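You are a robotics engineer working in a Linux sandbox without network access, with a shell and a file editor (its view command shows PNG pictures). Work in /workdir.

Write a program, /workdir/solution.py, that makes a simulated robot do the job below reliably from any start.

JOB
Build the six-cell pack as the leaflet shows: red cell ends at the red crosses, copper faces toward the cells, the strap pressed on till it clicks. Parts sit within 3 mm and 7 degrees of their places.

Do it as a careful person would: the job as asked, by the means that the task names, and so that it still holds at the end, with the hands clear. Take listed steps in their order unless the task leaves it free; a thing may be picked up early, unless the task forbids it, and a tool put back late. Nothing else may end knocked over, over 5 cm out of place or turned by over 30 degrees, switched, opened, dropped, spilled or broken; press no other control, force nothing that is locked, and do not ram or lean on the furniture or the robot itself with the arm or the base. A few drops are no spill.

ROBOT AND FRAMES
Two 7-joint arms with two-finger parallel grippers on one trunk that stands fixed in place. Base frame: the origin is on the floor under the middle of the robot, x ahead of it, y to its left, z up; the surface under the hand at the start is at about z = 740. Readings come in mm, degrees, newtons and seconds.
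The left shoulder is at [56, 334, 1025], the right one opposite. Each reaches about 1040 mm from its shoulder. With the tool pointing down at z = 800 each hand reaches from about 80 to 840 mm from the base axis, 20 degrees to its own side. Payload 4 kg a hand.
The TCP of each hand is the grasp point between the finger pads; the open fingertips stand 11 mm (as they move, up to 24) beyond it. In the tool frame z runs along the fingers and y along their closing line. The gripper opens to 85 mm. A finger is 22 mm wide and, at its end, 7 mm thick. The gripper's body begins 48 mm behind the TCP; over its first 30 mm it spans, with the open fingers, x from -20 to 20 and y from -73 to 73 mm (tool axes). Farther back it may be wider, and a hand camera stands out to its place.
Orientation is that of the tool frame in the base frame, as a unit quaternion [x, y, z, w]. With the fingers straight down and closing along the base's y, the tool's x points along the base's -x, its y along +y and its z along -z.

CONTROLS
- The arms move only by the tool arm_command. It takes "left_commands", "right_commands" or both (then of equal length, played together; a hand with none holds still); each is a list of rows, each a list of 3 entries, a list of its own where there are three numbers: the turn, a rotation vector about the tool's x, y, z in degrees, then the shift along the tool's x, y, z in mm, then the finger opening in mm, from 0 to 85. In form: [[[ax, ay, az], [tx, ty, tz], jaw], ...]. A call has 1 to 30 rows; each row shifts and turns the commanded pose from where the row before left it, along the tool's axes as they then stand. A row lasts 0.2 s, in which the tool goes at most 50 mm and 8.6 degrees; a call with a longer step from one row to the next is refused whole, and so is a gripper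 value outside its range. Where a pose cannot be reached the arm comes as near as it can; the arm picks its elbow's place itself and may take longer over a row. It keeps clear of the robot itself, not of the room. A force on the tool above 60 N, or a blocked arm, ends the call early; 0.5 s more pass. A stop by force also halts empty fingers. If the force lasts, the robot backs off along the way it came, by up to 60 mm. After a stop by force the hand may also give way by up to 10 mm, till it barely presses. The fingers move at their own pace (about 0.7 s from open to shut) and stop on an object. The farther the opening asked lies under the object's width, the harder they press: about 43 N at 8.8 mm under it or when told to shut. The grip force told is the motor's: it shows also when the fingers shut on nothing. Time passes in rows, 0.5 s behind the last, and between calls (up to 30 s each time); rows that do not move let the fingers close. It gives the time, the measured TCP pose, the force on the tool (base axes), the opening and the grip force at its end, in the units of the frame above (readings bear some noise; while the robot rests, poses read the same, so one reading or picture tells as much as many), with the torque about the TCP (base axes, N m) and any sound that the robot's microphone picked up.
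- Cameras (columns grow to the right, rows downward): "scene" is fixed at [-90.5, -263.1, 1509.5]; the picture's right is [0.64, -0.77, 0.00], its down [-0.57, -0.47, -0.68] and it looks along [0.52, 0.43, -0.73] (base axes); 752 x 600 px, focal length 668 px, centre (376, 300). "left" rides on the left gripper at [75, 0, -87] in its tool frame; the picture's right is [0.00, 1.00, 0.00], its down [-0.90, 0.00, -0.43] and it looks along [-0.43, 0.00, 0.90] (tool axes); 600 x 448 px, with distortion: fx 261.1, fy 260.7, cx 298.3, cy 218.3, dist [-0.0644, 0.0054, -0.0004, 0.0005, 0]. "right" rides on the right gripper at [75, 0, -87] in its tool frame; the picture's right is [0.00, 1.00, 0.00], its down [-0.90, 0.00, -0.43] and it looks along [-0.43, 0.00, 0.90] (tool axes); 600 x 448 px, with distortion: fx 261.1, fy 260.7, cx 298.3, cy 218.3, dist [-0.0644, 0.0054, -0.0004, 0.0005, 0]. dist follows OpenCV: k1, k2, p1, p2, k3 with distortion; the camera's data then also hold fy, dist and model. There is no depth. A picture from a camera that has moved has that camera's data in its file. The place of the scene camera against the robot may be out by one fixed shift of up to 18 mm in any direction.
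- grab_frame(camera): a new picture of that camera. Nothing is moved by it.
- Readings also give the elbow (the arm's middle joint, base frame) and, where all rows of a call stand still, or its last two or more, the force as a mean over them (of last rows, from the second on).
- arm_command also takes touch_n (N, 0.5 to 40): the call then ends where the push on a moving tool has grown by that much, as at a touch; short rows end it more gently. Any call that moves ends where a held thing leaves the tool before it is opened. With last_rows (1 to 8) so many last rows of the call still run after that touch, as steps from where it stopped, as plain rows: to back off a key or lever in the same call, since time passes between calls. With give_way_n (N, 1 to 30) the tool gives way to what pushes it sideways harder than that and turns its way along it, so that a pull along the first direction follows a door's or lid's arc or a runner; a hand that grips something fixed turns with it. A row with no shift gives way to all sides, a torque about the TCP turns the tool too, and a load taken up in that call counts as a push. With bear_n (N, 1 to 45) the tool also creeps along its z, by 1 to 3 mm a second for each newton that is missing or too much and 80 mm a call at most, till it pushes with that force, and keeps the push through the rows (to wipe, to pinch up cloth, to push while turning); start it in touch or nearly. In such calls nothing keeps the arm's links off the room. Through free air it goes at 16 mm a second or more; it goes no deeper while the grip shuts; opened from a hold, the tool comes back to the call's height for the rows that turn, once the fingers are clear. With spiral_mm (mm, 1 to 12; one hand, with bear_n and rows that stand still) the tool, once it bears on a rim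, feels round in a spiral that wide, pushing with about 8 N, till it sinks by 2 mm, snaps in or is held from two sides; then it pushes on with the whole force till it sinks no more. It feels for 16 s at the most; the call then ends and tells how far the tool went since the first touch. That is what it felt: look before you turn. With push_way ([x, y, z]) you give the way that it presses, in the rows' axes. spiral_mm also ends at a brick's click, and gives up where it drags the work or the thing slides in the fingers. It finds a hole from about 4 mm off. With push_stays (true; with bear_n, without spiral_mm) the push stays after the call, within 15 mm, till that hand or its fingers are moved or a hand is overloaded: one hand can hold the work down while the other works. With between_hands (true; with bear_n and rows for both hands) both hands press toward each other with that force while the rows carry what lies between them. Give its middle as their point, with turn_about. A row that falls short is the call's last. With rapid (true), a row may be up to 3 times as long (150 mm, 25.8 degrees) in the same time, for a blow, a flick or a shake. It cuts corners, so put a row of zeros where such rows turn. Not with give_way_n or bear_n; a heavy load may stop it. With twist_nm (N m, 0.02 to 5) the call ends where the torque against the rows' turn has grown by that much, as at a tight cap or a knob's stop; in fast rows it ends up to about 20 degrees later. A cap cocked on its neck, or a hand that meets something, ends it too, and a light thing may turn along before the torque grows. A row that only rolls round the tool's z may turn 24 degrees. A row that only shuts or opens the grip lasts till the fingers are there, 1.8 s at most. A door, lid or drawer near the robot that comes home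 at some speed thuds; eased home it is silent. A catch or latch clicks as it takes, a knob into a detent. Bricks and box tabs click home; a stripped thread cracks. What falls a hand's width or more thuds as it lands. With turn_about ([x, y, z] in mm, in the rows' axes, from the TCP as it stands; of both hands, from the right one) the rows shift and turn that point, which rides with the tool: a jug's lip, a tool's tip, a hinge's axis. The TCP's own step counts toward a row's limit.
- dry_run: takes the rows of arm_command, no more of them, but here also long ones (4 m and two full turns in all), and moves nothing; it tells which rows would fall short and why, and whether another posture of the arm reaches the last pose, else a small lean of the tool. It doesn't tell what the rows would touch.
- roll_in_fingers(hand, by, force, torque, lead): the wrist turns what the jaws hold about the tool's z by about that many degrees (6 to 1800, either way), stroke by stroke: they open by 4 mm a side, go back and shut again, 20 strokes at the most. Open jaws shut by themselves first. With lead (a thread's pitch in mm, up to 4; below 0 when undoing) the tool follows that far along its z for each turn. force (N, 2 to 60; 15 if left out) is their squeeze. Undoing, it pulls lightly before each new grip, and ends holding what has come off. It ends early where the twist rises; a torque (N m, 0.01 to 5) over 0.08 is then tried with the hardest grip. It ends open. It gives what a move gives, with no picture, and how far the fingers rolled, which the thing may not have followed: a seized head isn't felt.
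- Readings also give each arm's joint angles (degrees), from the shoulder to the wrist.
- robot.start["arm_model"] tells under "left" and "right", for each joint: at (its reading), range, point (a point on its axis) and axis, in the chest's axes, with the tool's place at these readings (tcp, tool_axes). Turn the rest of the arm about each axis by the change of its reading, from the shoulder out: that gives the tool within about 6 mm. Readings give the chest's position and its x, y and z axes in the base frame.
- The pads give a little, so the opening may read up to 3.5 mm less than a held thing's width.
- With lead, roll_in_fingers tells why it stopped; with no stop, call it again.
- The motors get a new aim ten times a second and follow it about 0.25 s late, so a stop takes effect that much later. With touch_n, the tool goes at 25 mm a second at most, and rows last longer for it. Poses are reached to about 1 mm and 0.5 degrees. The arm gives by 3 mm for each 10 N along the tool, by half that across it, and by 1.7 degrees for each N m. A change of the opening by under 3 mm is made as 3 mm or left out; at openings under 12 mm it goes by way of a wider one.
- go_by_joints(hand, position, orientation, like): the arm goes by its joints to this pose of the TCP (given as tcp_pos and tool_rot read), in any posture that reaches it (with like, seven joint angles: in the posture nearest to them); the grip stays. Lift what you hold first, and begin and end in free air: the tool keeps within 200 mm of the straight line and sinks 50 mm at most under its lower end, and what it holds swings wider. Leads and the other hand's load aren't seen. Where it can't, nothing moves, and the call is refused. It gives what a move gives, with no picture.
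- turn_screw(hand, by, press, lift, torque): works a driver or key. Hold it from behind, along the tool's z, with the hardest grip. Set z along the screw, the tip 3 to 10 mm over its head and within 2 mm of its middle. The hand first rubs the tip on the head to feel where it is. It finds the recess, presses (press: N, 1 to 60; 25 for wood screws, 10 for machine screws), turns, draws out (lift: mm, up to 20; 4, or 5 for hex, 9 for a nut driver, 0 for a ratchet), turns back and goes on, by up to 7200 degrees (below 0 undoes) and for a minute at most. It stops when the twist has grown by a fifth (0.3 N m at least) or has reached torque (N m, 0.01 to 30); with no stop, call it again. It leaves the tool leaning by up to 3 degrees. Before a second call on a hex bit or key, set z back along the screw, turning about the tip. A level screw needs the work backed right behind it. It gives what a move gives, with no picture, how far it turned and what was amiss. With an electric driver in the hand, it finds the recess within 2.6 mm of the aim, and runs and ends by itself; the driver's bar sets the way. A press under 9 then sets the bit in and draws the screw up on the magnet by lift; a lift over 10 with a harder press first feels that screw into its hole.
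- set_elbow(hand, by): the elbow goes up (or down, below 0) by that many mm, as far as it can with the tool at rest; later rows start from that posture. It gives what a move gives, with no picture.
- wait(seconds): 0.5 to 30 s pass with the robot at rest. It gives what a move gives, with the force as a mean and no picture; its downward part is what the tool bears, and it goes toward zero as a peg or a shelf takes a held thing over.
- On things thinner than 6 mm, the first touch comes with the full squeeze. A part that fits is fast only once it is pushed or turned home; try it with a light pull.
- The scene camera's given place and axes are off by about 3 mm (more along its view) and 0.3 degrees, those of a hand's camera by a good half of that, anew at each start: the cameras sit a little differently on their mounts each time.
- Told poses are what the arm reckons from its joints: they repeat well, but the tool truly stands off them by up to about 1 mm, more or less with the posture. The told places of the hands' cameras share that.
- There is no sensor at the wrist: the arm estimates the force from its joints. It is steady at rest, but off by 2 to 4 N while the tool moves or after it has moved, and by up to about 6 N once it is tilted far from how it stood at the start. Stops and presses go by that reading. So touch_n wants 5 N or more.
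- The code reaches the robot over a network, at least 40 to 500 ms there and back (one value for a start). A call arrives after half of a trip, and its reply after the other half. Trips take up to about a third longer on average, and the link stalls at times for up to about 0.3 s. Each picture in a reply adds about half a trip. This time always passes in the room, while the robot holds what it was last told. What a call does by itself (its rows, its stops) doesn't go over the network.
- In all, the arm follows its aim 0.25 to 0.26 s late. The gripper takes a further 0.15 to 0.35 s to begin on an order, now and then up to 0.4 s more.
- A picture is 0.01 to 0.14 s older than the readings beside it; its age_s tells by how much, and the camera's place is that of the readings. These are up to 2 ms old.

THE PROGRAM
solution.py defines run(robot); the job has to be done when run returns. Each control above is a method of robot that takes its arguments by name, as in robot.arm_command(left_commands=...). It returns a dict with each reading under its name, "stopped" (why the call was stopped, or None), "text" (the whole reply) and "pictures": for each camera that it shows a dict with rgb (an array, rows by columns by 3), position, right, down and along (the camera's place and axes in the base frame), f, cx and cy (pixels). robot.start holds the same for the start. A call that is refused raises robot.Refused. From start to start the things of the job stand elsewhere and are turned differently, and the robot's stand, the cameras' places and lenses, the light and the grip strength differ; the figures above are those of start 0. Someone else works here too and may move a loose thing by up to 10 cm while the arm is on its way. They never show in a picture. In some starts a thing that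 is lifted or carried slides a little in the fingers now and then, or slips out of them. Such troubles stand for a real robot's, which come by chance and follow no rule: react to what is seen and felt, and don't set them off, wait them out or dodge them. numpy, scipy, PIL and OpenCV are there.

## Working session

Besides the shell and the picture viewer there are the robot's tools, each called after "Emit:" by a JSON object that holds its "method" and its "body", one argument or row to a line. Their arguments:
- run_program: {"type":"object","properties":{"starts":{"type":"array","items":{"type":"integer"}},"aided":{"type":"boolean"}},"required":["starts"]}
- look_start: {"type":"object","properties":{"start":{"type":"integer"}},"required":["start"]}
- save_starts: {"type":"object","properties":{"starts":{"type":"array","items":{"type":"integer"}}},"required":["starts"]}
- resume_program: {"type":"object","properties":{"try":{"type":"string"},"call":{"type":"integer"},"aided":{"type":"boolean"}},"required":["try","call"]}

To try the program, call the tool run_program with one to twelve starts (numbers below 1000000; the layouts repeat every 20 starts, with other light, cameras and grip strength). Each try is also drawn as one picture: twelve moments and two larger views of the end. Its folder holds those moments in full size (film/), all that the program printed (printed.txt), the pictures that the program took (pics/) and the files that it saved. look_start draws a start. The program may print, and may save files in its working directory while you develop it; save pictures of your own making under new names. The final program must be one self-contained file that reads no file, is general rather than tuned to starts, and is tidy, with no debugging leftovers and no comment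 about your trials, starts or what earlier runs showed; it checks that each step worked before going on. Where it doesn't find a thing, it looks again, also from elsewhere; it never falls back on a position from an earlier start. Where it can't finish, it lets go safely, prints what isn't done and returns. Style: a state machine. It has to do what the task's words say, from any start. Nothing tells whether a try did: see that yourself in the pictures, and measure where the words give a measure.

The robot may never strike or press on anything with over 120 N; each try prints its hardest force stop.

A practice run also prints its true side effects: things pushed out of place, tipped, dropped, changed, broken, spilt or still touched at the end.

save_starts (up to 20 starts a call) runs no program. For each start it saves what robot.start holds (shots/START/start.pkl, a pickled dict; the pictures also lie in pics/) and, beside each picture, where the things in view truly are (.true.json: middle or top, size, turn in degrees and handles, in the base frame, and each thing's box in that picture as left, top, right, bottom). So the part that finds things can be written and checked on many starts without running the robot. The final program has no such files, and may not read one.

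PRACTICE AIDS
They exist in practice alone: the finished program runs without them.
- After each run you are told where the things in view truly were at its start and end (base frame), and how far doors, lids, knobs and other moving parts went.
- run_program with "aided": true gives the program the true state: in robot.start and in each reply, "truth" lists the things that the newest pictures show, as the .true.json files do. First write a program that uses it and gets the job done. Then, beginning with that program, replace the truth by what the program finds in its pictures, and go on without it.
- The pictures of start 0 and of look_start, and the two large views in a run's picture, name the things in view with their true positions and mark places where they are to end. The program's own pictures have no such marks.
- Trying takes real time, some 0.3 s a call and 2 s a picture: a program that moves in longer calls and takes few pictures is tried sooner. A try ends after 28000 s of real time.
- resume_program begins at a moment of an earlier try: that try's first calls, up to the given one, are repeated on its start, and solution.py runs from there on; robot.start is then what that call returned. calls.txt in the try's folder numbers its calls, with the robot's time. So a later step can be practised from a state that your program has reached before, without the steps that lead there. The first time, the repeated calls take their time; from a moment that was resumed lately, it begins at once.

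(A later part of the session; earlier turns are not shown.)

```bash
cd /workdir; cat src/i_job.py
```

```text
# ---------------------------------------------------------------- the job

class Job:
    """The state machine: each state is a method that gives the next state, or None at the end."""

    SURVEY = ((520, 470, 35), (560, 300, 15), (560, 130, 0), (560, -40, 0), (340, -40, 0), (340, 130, 0),
              (375, 390, 30))                                           # x, y to the arm's side, yaw
    CALIBRATION = ((25, -45, 100, 0, 0), (25, 45, 100, 0, 0), (-15, 0, 90, 0, 25), (0, 30, 105, 90, 0),
                   (0, -30, 105, -90, 0), (-50, 0, 130, 180, 0))        # from the cradle: x, y, z, yaw, lean
    SWEEPS = ((0, 0), (0, 0), (1.8, 0), (-1.8, 0), (0, 1.8), (0, -1.8), (3.5, 0), (-3.5, 0))    # around a seat
    MOST_STEPS, MOST_TROUBLES, MOST_SURVEYS = 600, 30, 6
    GOOD_MATCH = 0.62

    def __init__(self, robot):
        self.robot, self.readings = robot, dict(robot.start)
        self.arms = [Arm(robot, self.readings, name) for name in ("right", "left")]
        self.active, self.parked, self.calibrated = None, set(), set()
        self.bench, self.pack, self.views = None, None, []
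        self.loose, self.filled, self.strangers, self.failed_holds = [], [], [], []
        self.move, self.in_hand = None, None
        self.steps = self.troubles = self.surveys = 0
        self.surveyed = self.inspected = self.clicked = False

    def run(self):
        state = self.survey
        while state:
            self.steps += 1
            if self.steps > self.MOST_STEPS or self.troubles > self.MOST_TROUBLES:
                state = self.finish
            try:
                state = state()
            except (Trouble, self.robot.Refused) as trouble:
                print(f"{state.__name__}: {trouble}")
                self.troubles += 1
                state = None if state == self.finish else self.recover
        self.report()

    # ------------------------------------------------------------ moving and looking

    @property
    def seated(self):
        return [Part(seat.shape, self.pack.pose @ seat.pose) for seat in self.filled]

    @property
    def built(self):
        return [self.pack] + self.seated if self.pack else []

    @property
    def known(self):
        return self.loose + self.built

    @property
    def empty(self):
        return [seat for seat in SEATS if seat not in self.filled]

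    @property
    def fillable(self):
        """The empty seats in which a part counts as seated when it is seen there: the strap has to click."""
        return [seat for seat in self.empty if seat.shape is not STRAP or self.clicked]

    def route(self, arm, goal):
        """The lowest way to the goal that leaves room all along, else the roomiest; and its room."""
        points = hand_points(self.move.grip.width if arm.held_width else OPEN)
        obstacles = self.known
        if arm.held_width:
            points = np.vstack([points, carry(self.in_hand, np.vstack([self.move.part.shape.core,
                                                                       self.move.part.shape.corners]))])
            obstacles = [part for part in obstacles if part is not self.move.part]
        terrain = Terrain(self.bench, obstacles) if self.bench else None
        best = (None, -math.inf)
        for legs in arm.routes(goal):
            across = [legs[0][-1]] + sum(legs[1:-1], [])
            poses = across[:1] + [pose for a, b in zip(across, across[1:]) for pose in arm.line(a, b, step=20.0)]
            room = math.inf if terrain is None else min(min(terrain.room(placed), terrain.above_ground(placed) - 8.0)
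                                                        for placed in (carry(pose, points) for pose in poses))
            if room > best[1] and arm.is_free(sum(legs, [])):
                best = (legs, room)
            if best[1] >= 12.0:
                break
        return best

    def go(self, arm, goal):
        for other in self.arms:
            if other not in self.parked and (other is not arm or arm.wound):
                self.park(other)
        self.parked.discard(arm)
        self.active = arm
        self.travel(arm, goal)
        if np.abs(twist_of(inverse(goal) @ arm.pose)).max() > 4.0:
            raise Trouble(f"the {arm.name} hand fell short")
        arm.raise_elbow()

    def travel(self, arm, goal):
        legs, room = self.route(arm, goal)
        if room < -10.0:
            raise Trouble(f"no way for the {arm.name} hand")
        poses, last = [], arm.aim
        for leg in legs:
            if len(leg) > 1 or np.abs(twist_of(inverse(last) @ leg[-1])).max() > 0.05:
                poses += leg + leg[-1:]
                last = leg[-1]
        stopped = arm.follow(poses)
        if stopped:
            arm.wait(1.0)
            raise Trouble(stopped)

    def park(self, arm):
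        place = fingers_down(420, arm.side * 560, 1010, arm.side * 65)
        self.travel(arm, place)
        if arm.wound:
            arm.unwind(place)
        self.parked.add(arm)

    def can_look_from(self, arm, pose, terrain):
        return arm.reaches(pose) and (terrain is None or terrain.room(carry(pose, hand_points(OPEN))) >= 6.0)

    def look_from(self, arm, choices, least=2):
        """A view for each list of tool poses, from the first pose of it that the arm can take."""
        terrain = Terrain(self.bench, self.known) if self.bench else None
        views = []
        for poses in choices:
            pose = next((pose for pose in poses if self.can_look_from(arm, pose, terrain)), None)
            if pose is not None:
                self.go(arm, pose)
                views.append(arm.look())
        if len(views) < least:
            raise Trouble(f"the {arm.name} hand cannot get a view")
        return views

    def look_around(self, place, height=170.0, spread=85.0, behind=False):
        """Views of a place from three sides, or from all four, by the arm that suits it or that holds a part."""
        def poses(station):
            x, y, facing = station
            return [shift(*place[:2], TABLE_Z + height + higher) @ turn(z=facing + yaw) @ fingers_down(x, y, 0)
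                    for higher in (0, 60) for yaw in (0, 30, -30, 60, -60)]

        def merit(arm):
            reached = sum(any(map(arm.reaches, poses(station))) for station in stations)
            return bool(arm.held_width), reached, arm is self.active

        stations = [(-10, -spread, 0), (-10, spread, 0), (-70, 0, 0)] + [(0, 0, 180)] * behind
        return self.look_from(max(self.arms, key=merit), map(poses, stations))

    def find_pack(self, views, area, thorough):
        """Takes the cradle's pose from the best find, nearness to its last place counted; false if there is none."""
        finds = find(cradle_shape(self.filled), views, [], self.bench, area, thorough)
        if not finds:
            print("the cradle was not found")
            return False
        if self.calibrated:
            finds.sort(key=lambda found: 0.002 * np.linalg.norm(found[1].centre - self.pack.centre) - found[0])
        self.pack = Part(CRADLE, at_height(finds[0][1].pose, TABLE_Z))
        return True

    def refit_pack(self, views, wobble=FIXED):
        """Corrects the cradle's pose; false, and nothing changed, if it is not near where it was.

        Its bays are much alike, so a poor match is tried again from places along its length.
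        """
        best = None
        for along in (0, 9, -9, 18, -18, 27, -27):
            pack = Part(CRADLE, self.pack.pose @ shift(y=along))
            seated = [Part(seat.shape, pack.pose @ seat.pose) for seat in self.filled]
            share, count = fit(pack, copies(views), self.loose + seated, LEVEL, wobble=wobble)
            if count >= 20 and share > (best[0] + 0.1 if best else 0.45) and (share > 0.7 or not along):
                best = (share, pack)
            if best and best[0] > 0.75:
                break
        if best:
            self.pack.pose = best[1].pose
        return best is not None

    def sits(self, seat, views):
        """Whether the views show a part in this seat, the right way round."""
        rest = [self.pack] + [part for part, other in zip(self.seated, self.filled) if other is not seat]
        part = Part(seat.shape, self.pack.pose @ seat.pose)
        views = copies(views)
        if seat.shape in TERMINALS:
            ring = carry(part.pose, np.c_[circle(2.0, 8), np.full(8, RING_TOP)])
            in_place = np.median([pick(view.mask("ring"), view.project(ring)).mean() for view in views]) > 0.55
        else:
            several = len(views) > 1
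            share, count = fit(part, views, rest, (2.0, 2.0, 1.5 if several else 0.3, 1.5, 1.5, 3.0),
                               wobble=STEADY if several else FIXED, reaches=(4, 2.5, 2.5))
            in_place = share > 0.35 and count > 6 and self.is_at(part, seat)
        return in_place and filling(part, views, rest) > 0.7 and sense(part, views, rest) > -0.3

    def is_at(self, part, seat):
        off = twist_of(inverse(shift(*seat.shape.centre)) @ inverse(self.pack.pose @ seat.pose) @ part.pose
                       @ shift(*seat.shape.centre))
        if seat.shape is STRAP:
            return part.shape is STRAP and np.linalg.norm(off[:3]) < (10.0 if self.clicked else 2.5)
        return part.shape is seat.shape and np.linalg.norm(off[:3]) < 2.5 and np.linalg.norm(off[4:]) < 7.0

    def missing(self, shape):
        return sum(seat.shape is shape for seat in self.empty) - sum(part.shape is shape for part in self.loose)

    def adopt(self, shape, views, least, area=BENCH, thorough=False):
        """Adds the best finds of this shape to the loose parts, as many as are missing."""
        def strange(part):
            return any(kind is shape and np.linalg.norm(place - part.centre) < 12.0 for kind, place in self.strangers)

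        finds = [part for match, part in find(shape, views, self.known, self.bench, area, thorough)
                 if match > least and not strange(part)]
        for part in finds[:self.missing(shape)]:
            seats = [seat for seat in self.fillable if self.is_at(part, seat)]
            self.filled += seats
            self.loose += [] if seats else [part]

    # ------------------------------------------------------------ states that look

    def survey(self):
        """Looks over the whole bench with both hands."""
        self.surveys += 1
        if self.surveys > self.MOST_SURVEYS:
            return self.finish
        self.bench, self.loose, self.views = None, [], []
        self.surveyed, self.inspected = True, False
        aside = 20.0 * ((self.surveys - 1) % 3)
        for arm in sorted(self.arms, key=lambda arm: arm is not self.active):
            self.views += self.look_from(arm, [
                [fingers_down(x, arm.side * (y + aside), 990 - aside, arm.side * (yaw + more)) for more in (0, 20, -20)]
                for x, y, yaw in self.SURVEY])
        return self.find_cradle

    def find_cradle(self):
        self.bench = Bench(self.views)
        return self.locate if self.find_pack(self.views, BENCH, thorough=self.surveys > 1) else self.survey

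    def follow_cradle(self):
        """Looks for the cradle, which is not where it was, from higher up; a held part stays in the hand."""
        print("the cradle is not where it was")
        arm, before, self.surveyed = self.active, replace(self.pack), False
        if arm.pose[2, 3] < TABLE_Z + 130.0:
            arm.rise(50.0)
        views = self.look_around(before.centre, 210.0)
        for view in views if arm.held_width else ():
            view.clear = unexplained(view, [Part(self.move.part.shape, view.tool @ self.in_hand)])
        found = self.find_pack(views, area_around(before.centre, 170.0, 240.0), thorough=True)
        if not found or np.abs(twist_of(inverse(before.pose) @ self.pack.pose)).max() < 1.5:
            return self.put_back if arm.held_width else self.survey
        self.surveyed = True
        if not arm.held_width:
            return self.inspect
        self.move.target = self.pack.pose @ inverse(before.pose) @ self.move.target
        return self.aim

    def locate(self):
        """Finds the loose parts in the survey, and maps what else stands about."""
        self.loose, self.bench = [], Bench(self.views)
        for shape in (CELL, STRAP) + CONTACTS:
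            for thorough in (False, True):
                if self.missing(shape):
                    self.adopt(shape, self.views, 0.45 if thorough else 0.55, thorough=thorough)
        for view in self.views:
            self.bench.learn(view, self.known)
        return self.choose if len(self.calibrated) == len(self.arms) else self.calibrate

    def calibrate(self):
        """Finds how each camera sits on its hand from close views of the cradle's marks."""
        for arm in sorted(set(self.arms) - self.calibrated, key=lambda arm: arm is not self.active):
            centre = shift(*self.pack.pose[:3, 3])
            views = self.look_from(arm, [[centre @ shift(x, y, z + higher) @ turn(z=yaw + more) @ turn(y=-lean)
                                          @ fingers_down(0, 0, 0) for higher in (0, 40) for more in (0, 25, -25)]
                                         for x, y, z, yaw, lean in self.CALIBRATION])
            pack = replace(self.pack)
            share, _ = fit(pack, copies(views), self.loose + self.seated, (15.0, 15.0, 0.6, 0.1, 0.1, 10.0),
                           wobble=STEADY, reaches=(9, 6, 4, 2.5, 2.5), camera=arm.camera)
            if share < 0.7:
                print("the cradle is not where it was")
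                arm.camera.correction = np.eye(4)
                return self.survey
            self.pack.pose = at_height(pack.pose, TABLE_Z)
            self.calibrated.add(arm)
        return self.locate

    def choose(self):
        """Plans the next move for the first empty seat in the leaflet's order."""
        self.move = None
        if not self.empty:
            return self.finish
        if not self.surveyed:
            return self.survey
        seat = self.empty[0]
        if seat.shape is STRAP and not self.inspected:
            return self.inspect
        planners = [Planner(self, part) for part in self.loose if part.shape is seat.shape]
        if not planners:
            print(f"a {seat.shape.name} is missing")
            self.strangers = []
            return self.survey if self.inspected else self.inspect

        def rank(move):
            way = abs(move.part.centre[1] - move.target[1, 3])
            return move.cost + 0.02 * way - 100.0 * in_cradle(move.part, self.pack)

        moves = [move for planner in planners for move in [planner.direct(seat, self.pack)] if move]
        if not moves or min(move.cost for move in moves) > 90.0:
            moves = [move for planner in planners for move in [planner.by_stops(seat, self.pack)] if move]
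        self.move = min(moves, key=rank, default=None)
        goal = carry(self.pack.pose, seat.centre)
        in_the_way = [part for part in self.loose if part.shape is not seat.shape
                      and in_cradle(part, self.pack) and np.linalg.norm(part.centre - goal) < part.shape.radius + 45.0]
        if self.move is None or self.move.cost > 220.0:
            in_the_way += [part for planner in planners for part in neighbours(planner.part, self.loose, 25.0)]
        for part in in_the_way:
            aside = Planner(self, part).aside()
            if aside and aside.cost < 150.0:
                self.move = aside
                break
        if self.move is None:
            print(f"no grip suits a {seat.shape.name}")
            return self.survey
        return self.examine

    def examine(self):
        """Looks at the part closely from two sides, the last time from right over its grip."""
        move, arm, part, tool = self.move, self.move.arm, self.move.part, self.move.hold.tool
        self.failed_holds.append((arm, move.grip, part.centre))
        ahead, across = unit(np.cross((0, 0, 1), tool[:3, 1])), tool[:3, 1] * (1, 1, 0)
        side = 1 if across @ (arm.pose[:3, 3] - tool[:3, 3]) > 0 else -1
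        aside = [shift(*(way * across + forth * ahead + (0, 0, up))) @ tool
                 for up in (85, 125, 55) for way, forth in ((70 * side, 20), (-70 * side, 20), (0, 60), (0, -60))]
        over = [shift(*(forth * ahead + (0, 0, up))) @ tool for up in (60, 80, 110, 45) for forth in (-15, 0)]
        views = self.look_from(arm, (aside, over), least=1)
        before = replace(part)
        others = [other for other in self.known if other is not part]
        if settle(part, views, others, STEADY, FLAT if part.lying else LOOSE) < self.GOOD_MATCH:
            print(f"a {part.shape.name} is not where it was")
            part.pose = before.pose
            return self.search
        self.level(part)
        for view in views:
            self.bench.learn(view, self.known)
        planned, move.hold = move.hold, Planner(self, part).picks.get((arm, move.grip))
        change = twist_of(inverse(before.pose) @ part.pose)
        if (move.hold is None or move.hold.cost > planned.cost + 100.0
                or np.linalg.norm(change[3:]) > 25.0 or np.linalg.norm(change[:3]) > 15.0):
            self.failed_holds.pop()
            return self.choose
        lifted = shift(z=50.0) @ move.hold.tool
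        return self.grasp if arm.is_free([lifted, move.hold.tool, lifted]) else self.choose

    @staticmethod
    def level(part):
        """Sets a part that was seen nearly upright exactly so."""
        if part.pose[2, 2] > math.cos(math.radians(4.5)):
            part.pose = shift(*part.centre) @ turn(z=heading(part.pose[:3, 0])) @ shift(*-part.shape.centre)

    def inspect(self):
        """Checks all seats in close views of the pack, and looks for missing parts in and around it."""
        views = self.look_around(self.pack.centre + (25, 0, 0), 135.0, 60.0, behind=True)
        if not self.refit_pack(views, STEADY):
            return self.follow_cradle
        self.inspected = True
        for seat in self.fillable:
            if self.missing(seat.shape) and self.sits(seat, views):
                self.filled.append(seat)
        doubted = [seat for seat in self.filled if not self.sits(seat, views)]
        self.filled = [seat for seat in self.filled if seat not in doubted]
        self.adopt_near(self.pack.centre, views)
        for seat in doubted:
            if seat not in self.filled and self.missing(seat.shape):
                print(f"a {seat.shape.name} shows badly in its seat, but lies nowhere else")
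                self.filled.append(seat)
        return self.choose

    def adopt_near(self, place, views):
        for shape in (CELL, STRAP) + CONTACTS:
            if self.missing(shape):
                self.adopt(shape, views, self.GOOD_MATCH + 0.05, area_around(place, 150.0, 190.0), thorough=True)

    def search(self):
        """Looks for the part of the present move around the place where it was last."""
        part, self.move = self.move.part, None
        if part in self.loose:
            self.loose.remove(part)
        place = part.centre
        views = self.look_around(place)
        if np.linalg.norm(self.pack.centre - place) < 220.0 and self.refit_pack(views, STEADY):
            for seat in self.fillable[:1]:
                if seat.shape is part.shape and self.sits(seat, views):
                    self.filled.append(seat)
                    return self.choose
        elif in_cradle(part, self.pack):
            return self.follow_cradle
        for other in neighbours(part, self.loose, 60.0):
            seen = best_views(views, other.centre, 3)
            if len(seen) > 1 and settle(other, seen, self.known, STEADY) < self.GOOD_MATCH:
                self.loose.remove(other)
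        self.adopt_near(place, views)
        if self.missing(part.shape):
            self.strangers = self.strangers[-3:] + [(part.shape, place)]
            return self.survey
        return self.choose

    # ------------------------------------------------------------ states that handle a part

    def grasp(self):
        move, arm, part, tool = self.move, self.move.arm, self.move.part, self.move.hold.tool
        opening = move.grip.width + 6.0 if in_cradle(part, self.pack) and part.shape is CELL else move.hold.opening
        lowest = carry(tool, pad_points(move.grip.width))[:, 2].min()
        clear = carry(part.pose, part.shape.corners)[:, 2].max() - lowest + 6.0
        arm.jaw = opening
        if arm.move(shift(z=clear + 20.0) @ tool, 15.0, rest=0) or arm.move(shift(z=clear) @ tool, 6.0):
            raise Trouble("the hand was stopped over the part")
        if arm.feel_to(tool, 3.0) > 3.0:
            raise Trouble("the fingers came down on something")
        if arm.reading("force")[2] > Arm.TOUCH:
            arm.rise(1.5)
        arm.set_jaw(0.0)
        arm.wait()
        if not -3.5 < arm.width - move.grip.width < 2.5:
            arm.set_jaw(opening)
            raise Trouble(f"the fingers missed the {part.shape.name}")
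        self.failed_holds.pop()
        arm.held_width = arm.width
        x, _, z, _, pitch, _ = twist_of(inverse(arm.pose) @ part.pose @ move.grip.tool)
        self.in_hand = nudge((x, 0, z, 0, pitch, 0)) @ inverse(move.grip.tool)
        if arm.rise(clear + 6.0, 8.0):
            arm.wait(1.0)
        return self.aim if move.seat else self.set_down

    def measure_held(self, view):
        """Corrects the held part's pose in the hand from a view; false if it does not show there."""
        part, tool = self.move.part, view.tool
        others = [other for other in self.known if other is not part]
        part.pose = tool @ self.in_hand
        trial = replace(part)
        share, _ = fit(trial, [view], others, (0.9, 1.0, 3.5, 0.3, 1.0, 1.0), tool)
        if share < 0.68 or np.linalg.norm(trial.centre - part.centre) > 5.0:
            for sunk, pitch in itertools.product((0, 5, 10), (0, 12, -12, 28, -28)):
                guess = Part(part.shape, tool @ shift(z=sunk + 15) @ turn(y=pitch) @ shift(z=-15) @ self.in_hand)
                match, _ = fit(guess, [view], others, (6.0, 1.5, 3.0, 1.0, 8.0, 2.0), tool, reaches=(10, 6, 4, 2.5))
                match -= 0.012 * np.linalg.norm(rotation_vector(inverse(part.pose) @ guess.pose)).clip(max=15.0)
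                if match > share + 0.08:
                    share, trial = match, guess
        if share < 0.45:
            print(f"the {part.shape.name} is not seen well in the hand")
            return False
        part.pose = level_cell(trial.pose) if part.shape is CELL else trial.pose
        self.in_hand = inverse(tool) @ part.pose
        return True

    def set_down(self):
        """Puts the held part on the table, to take it anew from there."""
        move, arm, part = self.move, self.move.arm, self.move.part
        self.go(arm, shift(z=35.0) @ move.target @ inverse(self.in_hand))
        self.measure_held(arm.look())
        tool = move.target @ inverse(self.in_hand)
        arm.move(shift(z=15.0) @ tool, 8.0)
        arm.feel_to(shift(z=-6.0) @ tool)
        part.pose = arm.pose @ self.in_hand
        self.let_go(arm, move.grip.width + WIDE)
        part.pose = move.target
        return self.choose

    def let_go(self, arm, opening):
        if arm.reading("force")[2] > Arm.TOUCH:
            arm.rise(0.27 * arm.reading("force")[2], 3.0)
        arm.set_jaw(opening)
        arm.follow([], rest=2)
        arm.rise(12.0, 4.0)
        arm.rise(33.0, 15.0)
        arm.jaw = OPEN

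    def aim(self):
        """Measures the held part and the cradle in one view, from where the part shows against the table."""
        move, arm, part = self.move, self.move.arm, self.move.part
        seat = inverse(self.pack.pose) @ move.target
        hover = shift(z={CELL: 34.0, STRAP: 22.0}.get(part.shape, 42.0)) @ move.target @ inverse(self.in_hand)
        ahead = -self.pack.pose[:3, 0] * np.sign(self.pack.pose[:3, 0] @ hover[:3, 0])
        beyond_cells = shift(*(ahead * (SLOT_X - ahead @ (move.target - self.pack.pose)[:3, 3]))) @ hover
        self.go(arm, beyond_cells if part.shape is not CELL and arm.reaches(beyond_cells) else hover)
        view = arm.look()
        measured = self.measure_held(view)
        if not self.refit_pack([view]):
            return self.follow_cradle
        if not measured:
            return self.put_back
        if part.shape in CONTACTS and sense(part, [view]) < -0.3:
            return self.turn_round
        move.target = self.pack.pose @ seat
        tool = move.target @ inverse(self.in_hand)
        if not arm.reaches(tool) or tool[2, 2] > -0.93:
            return self.put_back
        if arm.move(shift(z=hover[2, 3] - tool[2, 3]) @ tool, 15.0):
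            raise Trouble("the hand was stopped over the cradle")
        return self.insert

    def insert(self):
        """Lowers the held part into its seat; where it meets the rim, it feels round for the way in."""
        move, arm = self.move, self.move.arm
        rim, seated = {CELL: (5.0, 2.5), STRAP: (9.0, 5.0)}.get(move.part.shape, (RIM - FLOOR, 2.5))
        tool, arm.heard = move.target @ inverse(self.in_hand), ""
        gap = arm.feel_to(shift(z=-3.0) @ tool) - 3.0
        if seated < gap < rim + 6.0:
            rim = gap + 1.0
            for offset in self.SWEEPS[move.sweeps:][:2]:
                move.sweeps += 1
                centre = shift(*(self.pack.pose[:3, :2] @ offset)) @ tool
                arm.move(shift(z=rim + 2.0) @ centre, 3.0)
                steps = list(circle(1.6, 6)) * 4
                circles = [shift(*step, rim + 1.0 - 0.19 * row) @ centre for row, step in enumerate(steps)]
                if not arm.follow(circles, touch_n=15.0):
                    gap = arm.feel_to(shift(z=-3.0) @ centre, 1.5) - 3.0
                    if gap < seated:
                        break
        if gap < seated:
            return self.press if move.part.shape is STRAP else self.release
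        move.sweeps += 4 * (gap >= rim + 6.0)
        if move.sweeps < len(self.SWEEPS):
            return self.aim
        print(f"the {move.part.shape.name} does not go in")
        self.surveyed = False
        return self.put_back

    def turn_round(self):
        """The held part shows its other face than was thought: it is taken anew."""
        self.in_hand = self.in_hand @ turn(z=180)
        self.move.grip = replace(self.move.grip, tool=turn(z=180) @ self.move.grip.tool)
        return self.put_back

    def put_back(self):
        """Sets the held part down on a free spot, standing as it does in the hand."""
        move, arm = self.move, self.move.arm
        move.given_up = True
        arm.rise(30.0)
        planner = Planner(self, move.part)
        hand = hand_points(move.grip.width + WIDE)
        spots = [(arm.strain(tool) - planner.terrain.room(carry(tool, hand)) + 40.0 * tool[2, 2], rest)
                 for rest in planner.stops() for tool in [rest @ inverse(self.in_hand)] if tool[2, 2] < -0.5]
        cost, move.target = min(spots, key=lambda spot: spot[0], default=(math.inf, None))
        if cost == math.inf:
            raise Trouble("no free spot for the held part")
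        move.seat = None
        return self.set_down

    def press(self):
        """Presses the strap down till it clicks, and then once more, firmly."""
        arm = self.move.arm
        arm.follow([], rest=10, bear_n=25.0)
        arm.follow([], rest=10, bear_n=45.0)
        if not arm.heard:
            arm.rise(-4.0, 1.0)
            arm.wait()
        if arm.heard:
            self.clicked = True
            return self.release
        print("the strap did not click")
        self.inspected = False
        return self.put_back

    def release(self):
        move, arm = self.move, self.move.arm
        move.part.pose = arm.pose @ self.in_hand
        self.let_go(arm, move.grip.width + 6.0)
        return self.verify

    def verify(self):
        move, arm = self.move, self.move.arm
        arm.rise(15.0)
        view = arm.look()
        self.loose.remove(move.part)
        self.filled.append(move.seat)
        if not (self.refit_pack([view]) and self.sits(move.seat, [view])):
            print(f"the {move.part.shape.name} is not seen in its seat")
            if move.part.shape is STRAP:
                return self.inspect
            self.filled.pop()
            return self.search
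        print(f"{len(self.filled)} of {len(SEATS)}: {move.part.shape.name} seated")
        return self.choose

    # ------------------------------------------------------------ states that end a trouble or the job

    def recover(self):
        """Frees the hand, then looks again."""
        arm, move = self.active, self.move
        if arm is None:
            return self.survey
        holding, arm.held_width = arm.held_width, None
        arm.wait(1.0)
        if holding:
            if arm.width > holding - 4.0:
                if not move.given_up:
                    arm.held_width = holding
                    return self.put_back
                self.drop_off(arm)
            move.part.pose = arm.pose @ self.in_hand
        if arm.pose[2, 3] < TABLE_Z + 90.0:
            arm.rise(50.0)
        arm.set_jaw(OPEN)
        return self.search if move and self.bench else self.survey

    def drop_off(self, arm):
        """Lowers what the hand holds till it rests on whatever is below, and lets go."""
        arm.feel_to(at_height(arm.aim, TABLE_Z), 3.0)
        self.let_go(arm, self.move.grip.width + 6.0)

    def finish(self):
        if self.active and self.active.held_width:
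            self.drop_off(self.active)
        for arm in self.arms:
            if arm not in self.parked:
                self.park(arm)

    def report(self):
        print(f"not done: {', '.join(seat.shape.name for seat in self.empty)}" if self.empty else "the pack is built")


def run(robot):
    Job(robot).run()
```

```bash
cd /workdir; cat src/h_plan.py src/e_find.py; cat w/x7.py w/dev.py
```

```text
# ---------------------------------------------------------------- grips and plans

TIP_GAP = 1.2       # between the fingertips and the underside of a lying part
LYING = (turn(x=90), turn(x=-96), turn(y=90), turn(y=-90))      # copper up, on its copper and tab, on either edge


@dataclass(eq=False)
class Grip:
    tool: np.ndarray        # the tool's pose in the part's frame
    width: float
    seats: bool             # whether the part can go into its seat when held like this
    cost: float = 0.0


def grip_pair(across, approach, tips, width, seats=False):
    """The two grips, half a turn apart, that close along across with the fingertips at tips."""
    pair = []
    for sign in (1, -1):
        tool = shift(*(np.array(tips, float) - fingertip(width) * np.array(approach)))
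        tool[:3, :3] = np.array([np.cross(sign * np.array(across), approach), sign * np.array(across), approach]).T
        pair.append(Grip(tool, width, seats))
    return pair


def square_grips(shape):
    """The grips that come square onto one of the part's faces."""
    x, y, z = np.eye(3)
    if shape is CELL:
        return grip_pair(x, -z, (0, 0, -4.5), 2 * CELL_HALF, True) + grip_pair(y, -z, (0, 0, -6), 2 * CELL_RADIUS)
    if shape is STRAP:
        tips = (0, 0, STRAP_THICK + 1.5)
        return grip_pair(x, -z, tips, 2 * RIB_HALF, True) + grip_pair(y, -z, tips, 8.0)
    length, tab = (np.ptp(solid.corners[:, 0]) for solid in shape.hull)
    height, tips = shape.corners[:, 2].max(), (0, 0, BODY_HEIGHT + 2.0)
    found = grip_pair(x, -z, tips, tab, True) + grip_pair(y, -z, tips, 2 * HALF_THICK)
    for face in (1, -1):
        low = face * (TIP_GAP - HALF_THICK)
        found += grip_pair(x, -face * y, (0, low, PAD_HALF + 2.0), length)
        found += grip_pair(z, -face * y, (0, low, height / 2), height)
        found += grip_pair(x, -face * y, (0, low, BODY_HEIGHT + PAD_HALF + 2.0), tab)
        for end in (1, -1) if shape is LINK else ():
            found += grip_pair(z, -face * y, (end * (tab / 2 + PAD_HALF + 2.0), low, BODY_HEIGHT / 2), BODY_HEIGHT)
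    for edge in (1, -1):
        found += grip_pair(y, -edge * x, (-edge * 4.0, 0, COPPER_TOP + PAD_HALF + 1.0), 2 * HALF_THICK)
    return found


def slanted_grips(shape):
    """Grips on a link or terminal that clear the table both while it lies, flat or on edge, and once it stands."""
    x, y, _ = np.eye(3)
    found = []
    for side, angle in itertools.product((1, -1), np.radians([35.0, 55.0])):
        sine, cosine = math.sin(angle), math.cos(angle)
        tips = (0, side * (TIP_GAP - HALF_THICK + PAD_HALF * cosine), 2.0 + PAD_HALF * sine)
        found += grip_pair(x, (0, -side * sine, -cosine), tips, np.ptp(shape.corners[:, 0]))
        tips = (0, 0, COPPER_TOP + 1.5 + PAD_HALF * sine)
        found += grip_pair(y, (-side * sine, 0, -cosine), tips, 2 * HALF_THICK)
    return found


def leaning(grip, angle):
    """The grip, tipped about its closing line with the fingertips' corners no deeper than before."""
    tips = shift(z=fingertip(grip.width))
    lift = shift(x=math.copysign(3.0, angle), z=-PAD_HALF * abs(math.sin(math.radians(angle))))
    return Grip(grip.tool @ tips @ lift @ turn(y=angle) @ inverse(tips), grip.width, False, cost=35.0)


@lru_cache(maxsize=None)
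def grips(shape):
    square = square_grips(shape)
    return (square + (slanted_grips(shape) if shape in CONTACTS else [])
            + [leaning(grip, angle) for grip in square for angle in (-22.0, 22.0)])


@dataclass
class Hold:
    cost: float
    tool: np.ndarray
    opening: float


@dataclass
class Move:
    """Take a part and bring it to its seat or, where there is none, to a pose on the table."""
    cost: float
    arm: Arm
    grip: Grip
    target: np.ndarray
    seat: Part = None
    part: Part = None
    hold: Hold = None
    sweeps: int = 0
    given_up: bool = False


def in_cradle(part, pack):
    return np.all(np.abs(carry(inverse(pack.pose), part.centre)[:2]) < (40.0, 100.0))


class Planner:
    """Chooses the arm and the grip for one part, and a stop on the table where one grip won't do."""

    ROOM_COSTS = ((-6.0, 400.0), (-0.01, 150.0), (0.0, 70.0), (3.0, 30.0), (6.0, 10.0), (12.0, 3.0), (21.0, 0.0))
    SINK_COSTS = ((0.0, 0.0), (4.0, 32.0), (6.0, 140.0))
    OPENINGS = ((WIDE, 0.0), (7.0, 15.0))       # how much wider than the part, and the cost of it
    ON_BOARD = 20.0                             # for each mm that an open finger would land too early
    SKIM = 0.3                                  # the height of shut fingertips that come near the ground
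    REGRIP, CHANGE_OF_ARM = 45.0, 8.0

    def __init__(self, job, part):
        self.part, self.arms, self.active, self.failed = part, job.arms, job.active, job.failed_holds
        others = [other for other in job.loose if other is not part]
        self.terrain, self.around_pack = Terrain(job.bench, others + job.built), Terrain(job.bench, others)
        self.picks = self.holds(part.pose, in_cradle(part, job.pack))

    def holds(self, pose, inside=False):
        """The holds on the part at this pose, by arm and grip."""
        found = {}
        for grip in grips(self.part.shape):
            tool = pose @ grip.tool
            if tool[2, 2] > -0.42:
                continue
            sunk = self.SKIM - self.terrain.above_ground(carry(tool, pad_points(grip.width)))
            tool = shift(z=sunk if sunk > -3.0 else 0.0) @ tool
            sunk *= 1.0 if tool[2, 2] < -0.9 else 2.0       # slanted pads bite only with a corner
            strains = {arm: arm.strain(tool) + arm.strain(shift(z=55.0) @ tool) for arm in self.arms}
            if sunk > self.SINK_COSTS[-1][0] or min(strains.values()) == math.inf:
                continue
            cost, opening = self.opening(tool, grip.width, self.around_pack if inside and grip.seats else self.terrain)
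            cost += grip.cost + np.interp(sunk, *zip(*self.SINK_COSTS)) + 20.0 * (1.0 + tool[2, 2])
            found.update({(arm, grip): Hold(cost + strain, tool, opening)
                          for arm, strain in strains.items() if cost + strain < math.inf})
        return found

    def opening(self, tool, width, terrain):
        """The cost of the hand's tight room at this pose, and the opening with which it is least."""
        best, shut = (math.inf, None), terrain.room(carry(tool, pad_points(width)))
        for wider, cost in self.OPENINGS:
            if cost < best[0]:
                hand = carry(tool, hand_points(width + wider))
                pads, linkage = np.split(hand, [len(pad_points(width + wider))])
                if terrain.above_ground(linkage) >= 6.0:
                    cost += self.ON_BOARD * max(0.0, -terrain.above_ground(pads))
                    cost += np.interp(min(terrain.room(hand), shut), *zip(*self.ROOM_COSTS), left=math.inf)
                    best = (cost, width + wider) if cost < best[0] else best
        return best

    def stops(self):
        """Poses of the part on free spots of the table."""
        shape, pose = self.part.shape, self.part.pose
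        attitudes = rests(shape)[:1]
        if self.part.lying:
            lying = max(LYING, key=lambda attitude: attitude[2, :3] @ pose[2, :3])
            attitudes.append(shift(z=-carry(lying, shape.corners)[:, 2].min()) @ lying)
        for spot, yaw, attitude in itertools.product(self.terrain.free_spots(shape.radius + 18.0),
                                                     range(0, 360, 30), attitudes):
            rest = turn(z=yaw) @ attitude
            yield shift(*(spot - carry(rest, shape.centre)[:2]), TABLE_Z) @ rest

    def failures(self, arm, grip):
        return sum((who, how) == (arm, grip) and np.linalg.norm(place - self.part.centre) < 8.0
                   for who, how, place in self.failed)

    def best(self, endings):
        moves = [replace(ending, part=self.part, hold=self.picks[key],
                         cost=ending.cost + self.picks[key].cost + self.CHANGE_OF_ARM * (ending.arm is not self.active)
                         + 60.0 * self.failures(*key))
                 for key, ending in endings.items() if key in self.picks]
        return min(moves, key=lambda move: move.cost, default=None)

    def seatings(self, seat, pack):
        endings = {}
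        for half_turn in (0, 180) if seat.shape is STRAP else (0,):
            target = pack.pose @ seat.pose @ turn(z=half_turn)
            for (arm, grip), hold in self.holds(target, inside=True).items():
                cost = hold.cost + 10.0 * (hold.tool[0, 0] > 0.5)       # the cradle shows best from the near side
                if grip.seats and ((arm, grip) not in endings or cost < endings[arm, grip].cost):
                    endings[arm, grip] = Move(cost, arm, grip, target, seat)
        return endings

    def direct(self, seat, pack):
        return self.best(self.seatings(seat, pack))

    def by_stops(self, seat, pack):
        """The first move of the cheapest way to the seat, with up to two stops on the table."""
        endings, stops = self.seatings(seat, pack), [(rest, self.holds(rest)) for rest in self.stops()]
        for rest, holds in stops * 2:
            onward = min((hold.cost + endings[key].cost for key, hold in holds.items() if key in endings),
                         default=math.inf)
            self.offer(endings, rest, holds, onward + self.REGRIP)
        return self.best(endings)

    def aside(self):
        """A move that just takes the part out of the way."""
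        endings = {}
        for rest in self.stops():
            if np.linalg.norm(carry(rest, self.part.shape.centre) - self.part.centre) > 60.0:
                self.offer(endings, rest, self.holds(rest), 0.0)
        return self.best(endings)

    @staticmethod
    def offer(endings, rest, holds, onward):
        for key, hold in holds.items():
            if hold.cost + onward < (endings[key].cost if key in endings else math.inf):
                endings[key] = Move(hold.cost + onward, *key, rest)


# ---------------------------------------------------------------- finding parts

GRID = 2.0


def rests(shape):
    """The ways a part can rest: on the table, on a board, or on the cells."""
    supports = [np.eye(4), shift(z=BOARD_HEIGHT), shift(z=FLOOR + 2 * CELL_RADIUS)]
    if shape in CONTACTS:
        on_edge = shift(z=shape.corners[:, 0].max()) @ turn(y=90)
        return (supports[:2] + [support @ shift(z=HALF_THICK) @ turn(x=90) for support in supports]
                + [support @ on_edge for support in supports[:2]])
    if shape is CELL:
        return [support @ shift(z=CELL_RADIUS) for support in supports]
    return supports if shape is STRAP else supports[:1]


def body_colour(shape):
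    return "pack" if shape.name == "cradle" else shape.colour


def best_views(views, point, count):
    """The nearest views that show the point, from places that differ."""
    ring = point + np.c_[np.vstack([circle(14.0, 6), (0, 0)]), np.zeros(7)]
    ranked = sorted((np.linalg.norm(view.eye - point) + 400.0 * (1.0 - shown), index)
                    for index, view in enumerate(views)
                    for shown in [pick(view.clear, view.project(ring)).mean()] if shown > 0.55)
    chosen = []
    for _, index in ranked:
        if all(np.linalg.norm(views[index].eye - view.eye) > 40.0 for view in chosen):
            chosen.append(views[index])
    return chosen[:count]


def coverage(view, parts):
    covered = np.zeros(view.size[::-1], np.uint8)
    for part in parts:
        covered |= view.silhouette(part.shape.solids, part.pose)
    return covered


def unexplained(view, known):
    """The mask of the pixels that show neither the hand nor one of the known parts."""
    return view.clear * (cv2.dilate(coverage(view, known), np.ones((3, 3), np.uint8)) == 0)


def seeds(shape, valid, area, thorough):
    """Places where all views show the shape's colour a little above the table, over a fitting area."""
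    corner = (area[0], area[2])
    size = (int((area[1] - area[0]) / GRID), int((area[3] - area[2]) / GRID))
    coloured = {view: view.mask(body_colour(shape)) * mask for view, mask in valid.items()}
    agreed = np.zeros(size, np.float32)
    for height in (6.0, 13.0, 20.0, 32.0):
        shown, seen = (sum(view.onto_plane(images[view], TABLE_Z + height, corner, GRID, size) for view in valid)
                       for images in (coloured, valid))
        agreed = np.maximum(agreed, cv2.blur(shown / (seen + 0.25), (3, 3)))
    labels, _ = ndimage.label(agreed > (0.5 if thorough else 0.62))
    thin, middle, long = np.sort(np.ptp(shape.corners, axis=0))
    places = []
    for label, window in enumerate(ndimage.find_objects(labels), 1):
        cells = (np.argwhere(labels[window] == label) + (window[0].start, window[1].start)) * GRID + corner
        if not 0.2 * thin * long < len(cells) * GRID ** 2 < (9.0 if thorough else 2.5) * middle * long:
            continue
        while len(cells) * GRID ** 2 > 0.2 * thin * long:
            places.append(cells[np.linalg.norm(cells - cells.mean(axis=0), axis=1).argmin()])
            cells = cells[np.linalg.norm(cells - places[-1], axis=1) > 1.2 * shape.radius]
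    return places


def guesses(shape, views, valid, place):
    """The best pose near the place for each way of resting, by the overlap of the silhouettes."""
    large = shape.radius > 50
    cell = 4.0 if large else GRID
    half, spare = int(1.2 * shape.radius / cell) + 8, int(min(0.9 * shape.radius, 60.0) / cell)
    z = TABLE_Z + 12.0
    evidence = []
    for view, mask in zip(views, valid):
        signed = (2.0 * view.mask(body_colour(shape)) - 1.0) * mask
        evidence.append(view.onto_plane(signed, z, place - cell * (half + spare), cell, (2 * (half + spare) + 1,) * 2))
    found = []
    for rest in rests(shape):
        symmetric = rest[2, 2] > 0.5
        trials = []
        for yaw in np.arange(0, 180 if symmetric else 360, 6 if large else 18):
            pose = shift(*place, TABLE_Z) @ turn(z=yaw) @ rest
            pose = shift(*(place - carry(pose, shape.centre)[:2])) @ pose
            overlap = 0.0
            for view, signed in zip(views, evidence):
                stamp = np.zeros((2 * half + 1,) * 2, np.uint8)
                for solid in shape.hull:
                    corners = carry(pose, solid.corners) - view.eye
                    shadow = view.eye[:2] + corners[:, :2] * (z - view.eye[2]) / corners[:, 2:]
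                    fill_hull(stamp, ((shadow - place) / cell + half)[:, ::-1])
                stamp = 1.7 * stamp - 0.7 * cv2.dilate(stamp, np.ones((5, 5), np.uint8))
                overlap = overlap + cv2.matchTemplate(signed, stamp.astype(np.float32), cv2.TM_CCORR)
            offset = np.array(np.unravel_index(overlap.argmax(), overlap.shape)) - spare
            trials.append((overlap.max(), shift(*(cell * offset)) @ pose))
        found.append(max(trials, key=lambda trial: trial[0]))
    return [Part(shape, pose) for _, pose in sorted(found, key=lambda trial: -trial[0])]


def filling(part, views, others):
    """The share of the part's silhouettes that does not show bare wood or a wrong colour."""
    shown = seen = 0.0
    points = carry(part.pose, part.shape.core)
    for view in views:
        pixels = view.project(points)
        weights = pick(view.clear, pixels)
        for other in neighbours(part, others):
            weights *= ~other.shape.hides(other.pose, points, view.eye)
        shown += (weights * ramp(pick(view.mask(body_colour(part.shape)), pixels), 0.2, 0.6)).sum()
        seen += weights.sum()
    return shown / max(seen, 1.0)


def settle(part, views, others, wobble, slack=LOOSE):
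    """Fits the part, turns it the way its patches tell, and gives how well it then matches, 0 to 1."""
    views = copies(views)
    slack = LEVEL if part.shape.name in ("cradle", "strap") else slack
    share, _ = fit(part, views, others, slack, wobble=wobble, reaches=(7, 4))
    if share < 0.2:
        return 0.0
    if sense(part, views, others) < -0.03:
        part.pose = part.pose @ turn(z=180)
    share, count = fit(part, views, others, slack, wobble=wobble, reaches=(4, 2.5, 2.5))
    if part.shape is CELL:
        part.pose = level_cell(part.pose)
    lowest = carry(part.pose, part.shape.corners)[:, 2].min() - TABLE_Z
    match = share * filling(part, views, others) * ramp(count, 10, 40) * ramp(lowest, -10.0, -5.0)
    if part.lying and abs(lowest) < 3.5:
        part.pose = shift(z=-lowest) @ part.pose
    return match


def level_cell(pose):
    """The cell's pose, rolled so that its z axis points up."""
    return pose @ turn(x=-math.degrees(math.atan2(pose[2, 1], pose[2, 2])))


def area_around(place, depth, width):
    return place[0] - depth, place[0] + depth, place[1] - width, place[1] + width


def find(shape, views, known, bench, area, thorough):
    """Parts of this shape that the views show besides the known ones, each with its match; best first."""
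    valid = {view: unexplained(view, [part for part in known if part.shape is not CRADLE or not thorough])
             for view in views}
    found = []
    for place in itertools.filterfalse(bench.on_leaflet, seeds(shape, valid, area, thorough)):
        near = best_views(views, np.r_[place, TABLE_Z + 12.0], 5)
        fresh = [part for _, part in found]
        if len(near) < 2 or any(np.linalg.norm(part.centre[:2] - place) < 10.0 for part in fresh):
            continue
        masks = [valid[view] * unexplained(view, fresh) for view in near[:3]]
        match, best = 0.0, None
        for part in guesses(shape, near[:3], masks, place)[:3]:
            if match < 0.85 and filling(part, near, known + fresh) > 0.6:
                match, best = max((match, best), (settle(part, near, known + fresh, SHAKY), part), key=lambda t: t[0])
        if match > 0.3 and not any(overlaps(best, other) for other in known + fresh):
            found.append((match, best))
    return sorted(found, key=lambda trial: -trial[0])


def overlaps(part, other):
    points = carry(inverse(other.pose) @ part.pose, part.shape.core)
    return np.mean(np.min([solid.distance(points) for solid in other.shape.solids], axis=0) < 0.0) > 0.25



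_aim = Job.aim
_rng = [None]; _drops = [0]
def _aim2(self):
    if _rng[0] is None:
        _rng[0] = np.random.default_rng(int(abs(self.robot.start['left_tcp_pos'][0] * 10 + self.robot.start['right_tcp_pos'][1] * 7)) + SEED)
        self._when = set(_rng[0].choice(14, 3, replace=False).tolist()); _dbg('drops at', self._when)
    k = len(self.filled)
    if k in self._when and self.move.sweeps == 0:
        self._when.discard(k); r = _rng[0]; move, arm, part = self.move, self.move.arm, self.move.part
        self._state = 'aim'; _dbg('STATE aim (drop)')
        hover = shift(z={CELL: 34.0, STRAP: 22.0}.get(part.shape, 42.0) + r.uniform(0, 8)) @ move.target @ inverse(self.in_hand)
        for _ in range(20):
            off = (r.uniform(-25, 25), r.uniform(-35, 35), 0); yaw = r.uniform(-25, 25)
            pose = shift(*(hover[:3, 3] + off)) @ turn(z=yaw) @ shift(*-hover[:3, 3]) @ hover
            if arm.reaches(pose): break
        self.go(arm, pose)
        w = arm.held_width; arm.set_jaw(min(85, w + 8)); arm.wait(1.0); arm.set_jaw(0.0); arm.held_width = w
        _dbg('  DROPPED', part.shape.name, np.round(off), round(yaw)); print('injected drop:', part.shape.name)
        arm.wait()
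    return _aim(self)
_aim2.__name__ = 'aim'
Job.aim = _aim2
SEED = 0


# ================= development logging (not part of the final file)
import pickle, time, os, traceback
np.set_printoptions(suppress=True, precision=2, linewidth=170)
_Q = [0]; _S = [0]; _J = [None]; _N = [0]; _T0 = time.process_time()
def _log(*a):
    j = _J[0]
    print('[%6.1f c%.0f]' % (j.readings.get('clock', 0) if j else 0, time.process_time() - _T0), *a, flush=True)
_flog = open('log.txt', 'w')
def _dbg(*a):
    j = _J[0]
    print('[%6.1f]' % (j.readings.get('clock', 0) if j else 0), *a, file=_flog, flush=True)
def _look(self):
    self.wait()
    reply = self.robot.grab_frame(camera=self.name); picture = reply["pictures"][self.name]
    j = _J[0]; _N[0] += 1
    pic = dict(picture); pic['rgb'] = cv2.imencode('.png', picture['rgb'])[1]
    pickle.dump(dict(pic=pic, pose=self.pose, w=self.width, hand=self.name, corr=self.camera.correction, lever=self.camera.lever, casts=list(self.camera.casts), state=j._state,
                     pack=j.pack.pose if j.pack else None, filled=[SEATS.index(s) for s in j.filled], loose=[(p.shape.name, p.pose) for p in j.loose],
                     in_hand=j.in_hand, truth=reply.get('truth'), part=(j.move.part.shape.name, j.move.part.pose) if j.move else None), open('v%03d.pkl' % _N[0], 'wb'))
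    _dbg('  view', _N[0], self.name, self.pose[:3, 3].round(), 'yaw %.0f' % (heading(self.pose[:3, 1]) - 90), 'q %.0f %.0f %.0f' % tuple(np.array(self.reading('joint angles'))[[0, 1, 6]]))
    if reply.get('truth') and j._state not in ('survey',):
        T = [t for t in reply['truth'] if t['name'] == 'cell cradle']
        if j.move:
            c = (self.pose @ j.in_hand @ shift(*j.move.part.shape.centre))[:3, 3] if self.held_width else j.move.part.centre
            T += sorted([t for t in reply['truth'] if t['name'].endswith(j.move.part.shape.name)], key=lambda t: np.linalg.norm(np.array(t['centre']) - c))[:1]
        _dbg('    truth', *['%s %d %d %d y%d t%d;' % (t['name'][-6:], *t['centre'], t['yaw'], t.get('tilt', 0)) for t in T])
    return View(self.camera, picture, self.pose, self.width)
Arm.look = _look
def _wrap_state(name):
    f = getattr(Job, name)
    def g(self):
        self._state = name; _dbg('STATE', name)
        try:
            r = f(self)
        except Trouble as t:
            _dbg('  TROUBLE', name, t); raise
        m = self.move
        if name == 'choose' and m:
            _dbg('  move', m.part.shape.name, m.part.centre, 'tilt %.0f' % angle_between(m.part.pose[:3, 2], [0, 0, 1]), m.arm.name, 'grip', grips(m.part.shape).index(m.grip),
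                 'cost %.0f' % m.cost, 'seat %d' % SEATS.index(m.seat) if m.seat else 'STOP %s up %.1f' % (m.target[:3, 3], m.target[2, 2]))
        if name == 'locate':
            _dbg('  loose', [(p.shape.name[:3], p.centre.round().astype(int).tolist()) for p in self.loose], 'pack', twist_of(self.pack.pose))
        if name == 'calibrate':
            _dbg('  cam', [twist_of(a.camera.correction) for a in self.arms])
        return r
    g.__name__ = name
    setattr(Job, name, g)
for _n in ('survey find_cradle locate calibrate choose examine search grasp set_down aim insert turn_round put_back follow_cradle press release verify recover finish inspect').split():
    if hasattr(Job, _n): _wrap_state(_n)
_fit = fit
def fit(part, views, *a, **k):
    p0 = part.pose.copy(); c0 = part.centre
    r = _fit(part, views, *a, **k); _fits.append(r); _L[0] = np.r_[part.centre - c0, rotation_vector(part.pose @ inverse(p0))].round(1)
    if _J[0]._state not in ('locate', 'find_cradle') and not _Q[0]:
        _dbg('    fit', part.shape.name, len(views), '%.2f %d' % r, 'at', part.centre.round(1), 'd', (part.centre - c0).round(1), rotation_vector(part.pose @ inverse(p0)).round(1))
    return r
_find = find
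def find(shape, *a, **k):
    _Q[0] += 1; r = _find(shape, *a, **k); _Q[0] -= 1
    _dbg('    find', shape.name, [('%.2f' % m, p.centre.round().astype(int).tolist()) for m, p in r])
    return r
_sense = sense
def sense(part, views, *a):
    r = _sense(part, views, *a)
    _S[0] = r
    if _J[0]._state not in ('locate', 'find_cradle') and not _Q[0]: _dbg('    sense %.2f' % r)
    return r
_settle = settle
def settle(part, views, *a):
    c0, p0 = part.centre, part.pose
    _Q[0] += 1; r = _settle(part, views, *a); _Q[0] -= 1
    if not _Q[0]: _dbg('    settle', part.shape.name, '%.2f sense %.2f' % (r, _S[0]), 'at', part.centre.round(1), 'd', (part.centre - c0).round(1), rotation_vector(part.pose @ inverse(p0)).round(1), 'tilt %.1f' % angle_between(part.pose[:3, 2], [0, 0, 1]))
    return r
_mh = Job.measure_held
_fits = []
def _mh2(self, view):
    p0 = self.in_hand; _fits.clear()
    _Q[0] += 1; r = _mh(self, view); _Q[0] -= 1
    c = self.move.part.shape.centre
    _dbg('    held', self.move.part.shape.name, r, 'first %.2f %d' % _fits[0], 'best %.2f of %d' % (max(_fits)[0], len(_fits)), 'at', self.move.part.centre.round(1), 'dtool', (carry(self.in_hand, c) - carry(p0, c)).round(1), rotation_vector(self.in_hand @ inverse(p0)).round(1))
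    return r
Job.measure_held = _mh2
_sits = Job.sits
def _sits2(self, seat, views):
    _fits.clear(); _fits.append((0, 0)); _S[0] = 9; _F[0] = 9
    _Q[0] += 1; r = _sits(self, seat, views); _Q[0] -= 1
    _dbg('    sits', SEATS.index(seat), r, '%.2f %d' % _fits[-1], 'fill %.2f sense %.2f' % (_F[0], _S[0]), 'off', _L[0])
    return r
Job.sits = _sits2
_F = [0]; _L = [0]; _filling = filling
def filling(*a):
    _F[0] = _filling(*a); return _F[0]
_feel = Arm.feel_to
def _feel_to(self, goal, step=2.0):
    r = _feel(self, goal, step)
    _dbg('    feel off', (self.pose[:3, 3] - goal[:3, 3]).round(1), 'Fz %.0f' % self.reading('force')[2], 'w %.1f' % self.width)
    return r
Arm.feel_to = _feel_to
_note = Arm.note
def _note2(self, reply):
    heard = [l for l in reply['text'].split('\n') if 'heard' in l]
    if reply['stopped'] or heard: _dbg('    stopped:', 'touch' if 'as was asked' in str(reply['stopped']) else str(reply['stopped'])[:150], heard, 'w', reply[self.name + '_gripper_width'], 'F', reply[self.name + '_force'])
    return _note(self, reply)
Arm.note = _note2
_route = Job.route
def _route2(self, arm, goal):
    r = _route(self, arm, goal)
    if r[1] < 12: _dbg('    route room', r[1], arm.name, arm.pose[:3, 3], goal[:3, 3])
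    return r
Job.route = _route2
_print = print
def run(robot):
    j = Job(robot); _J[0] = j; j._state = ''
    j.MOST_TROUBLES, j.MOST_STEPS = 14, 330
    try:
        j.run()
    except Exception:
        traceback.print_exc(file=_flog); print(traceback.format_exc()[-700:])
    _log('end', 'pictures', _N[0], 'troubles', j.troubles, 'steps', j.steps)
```

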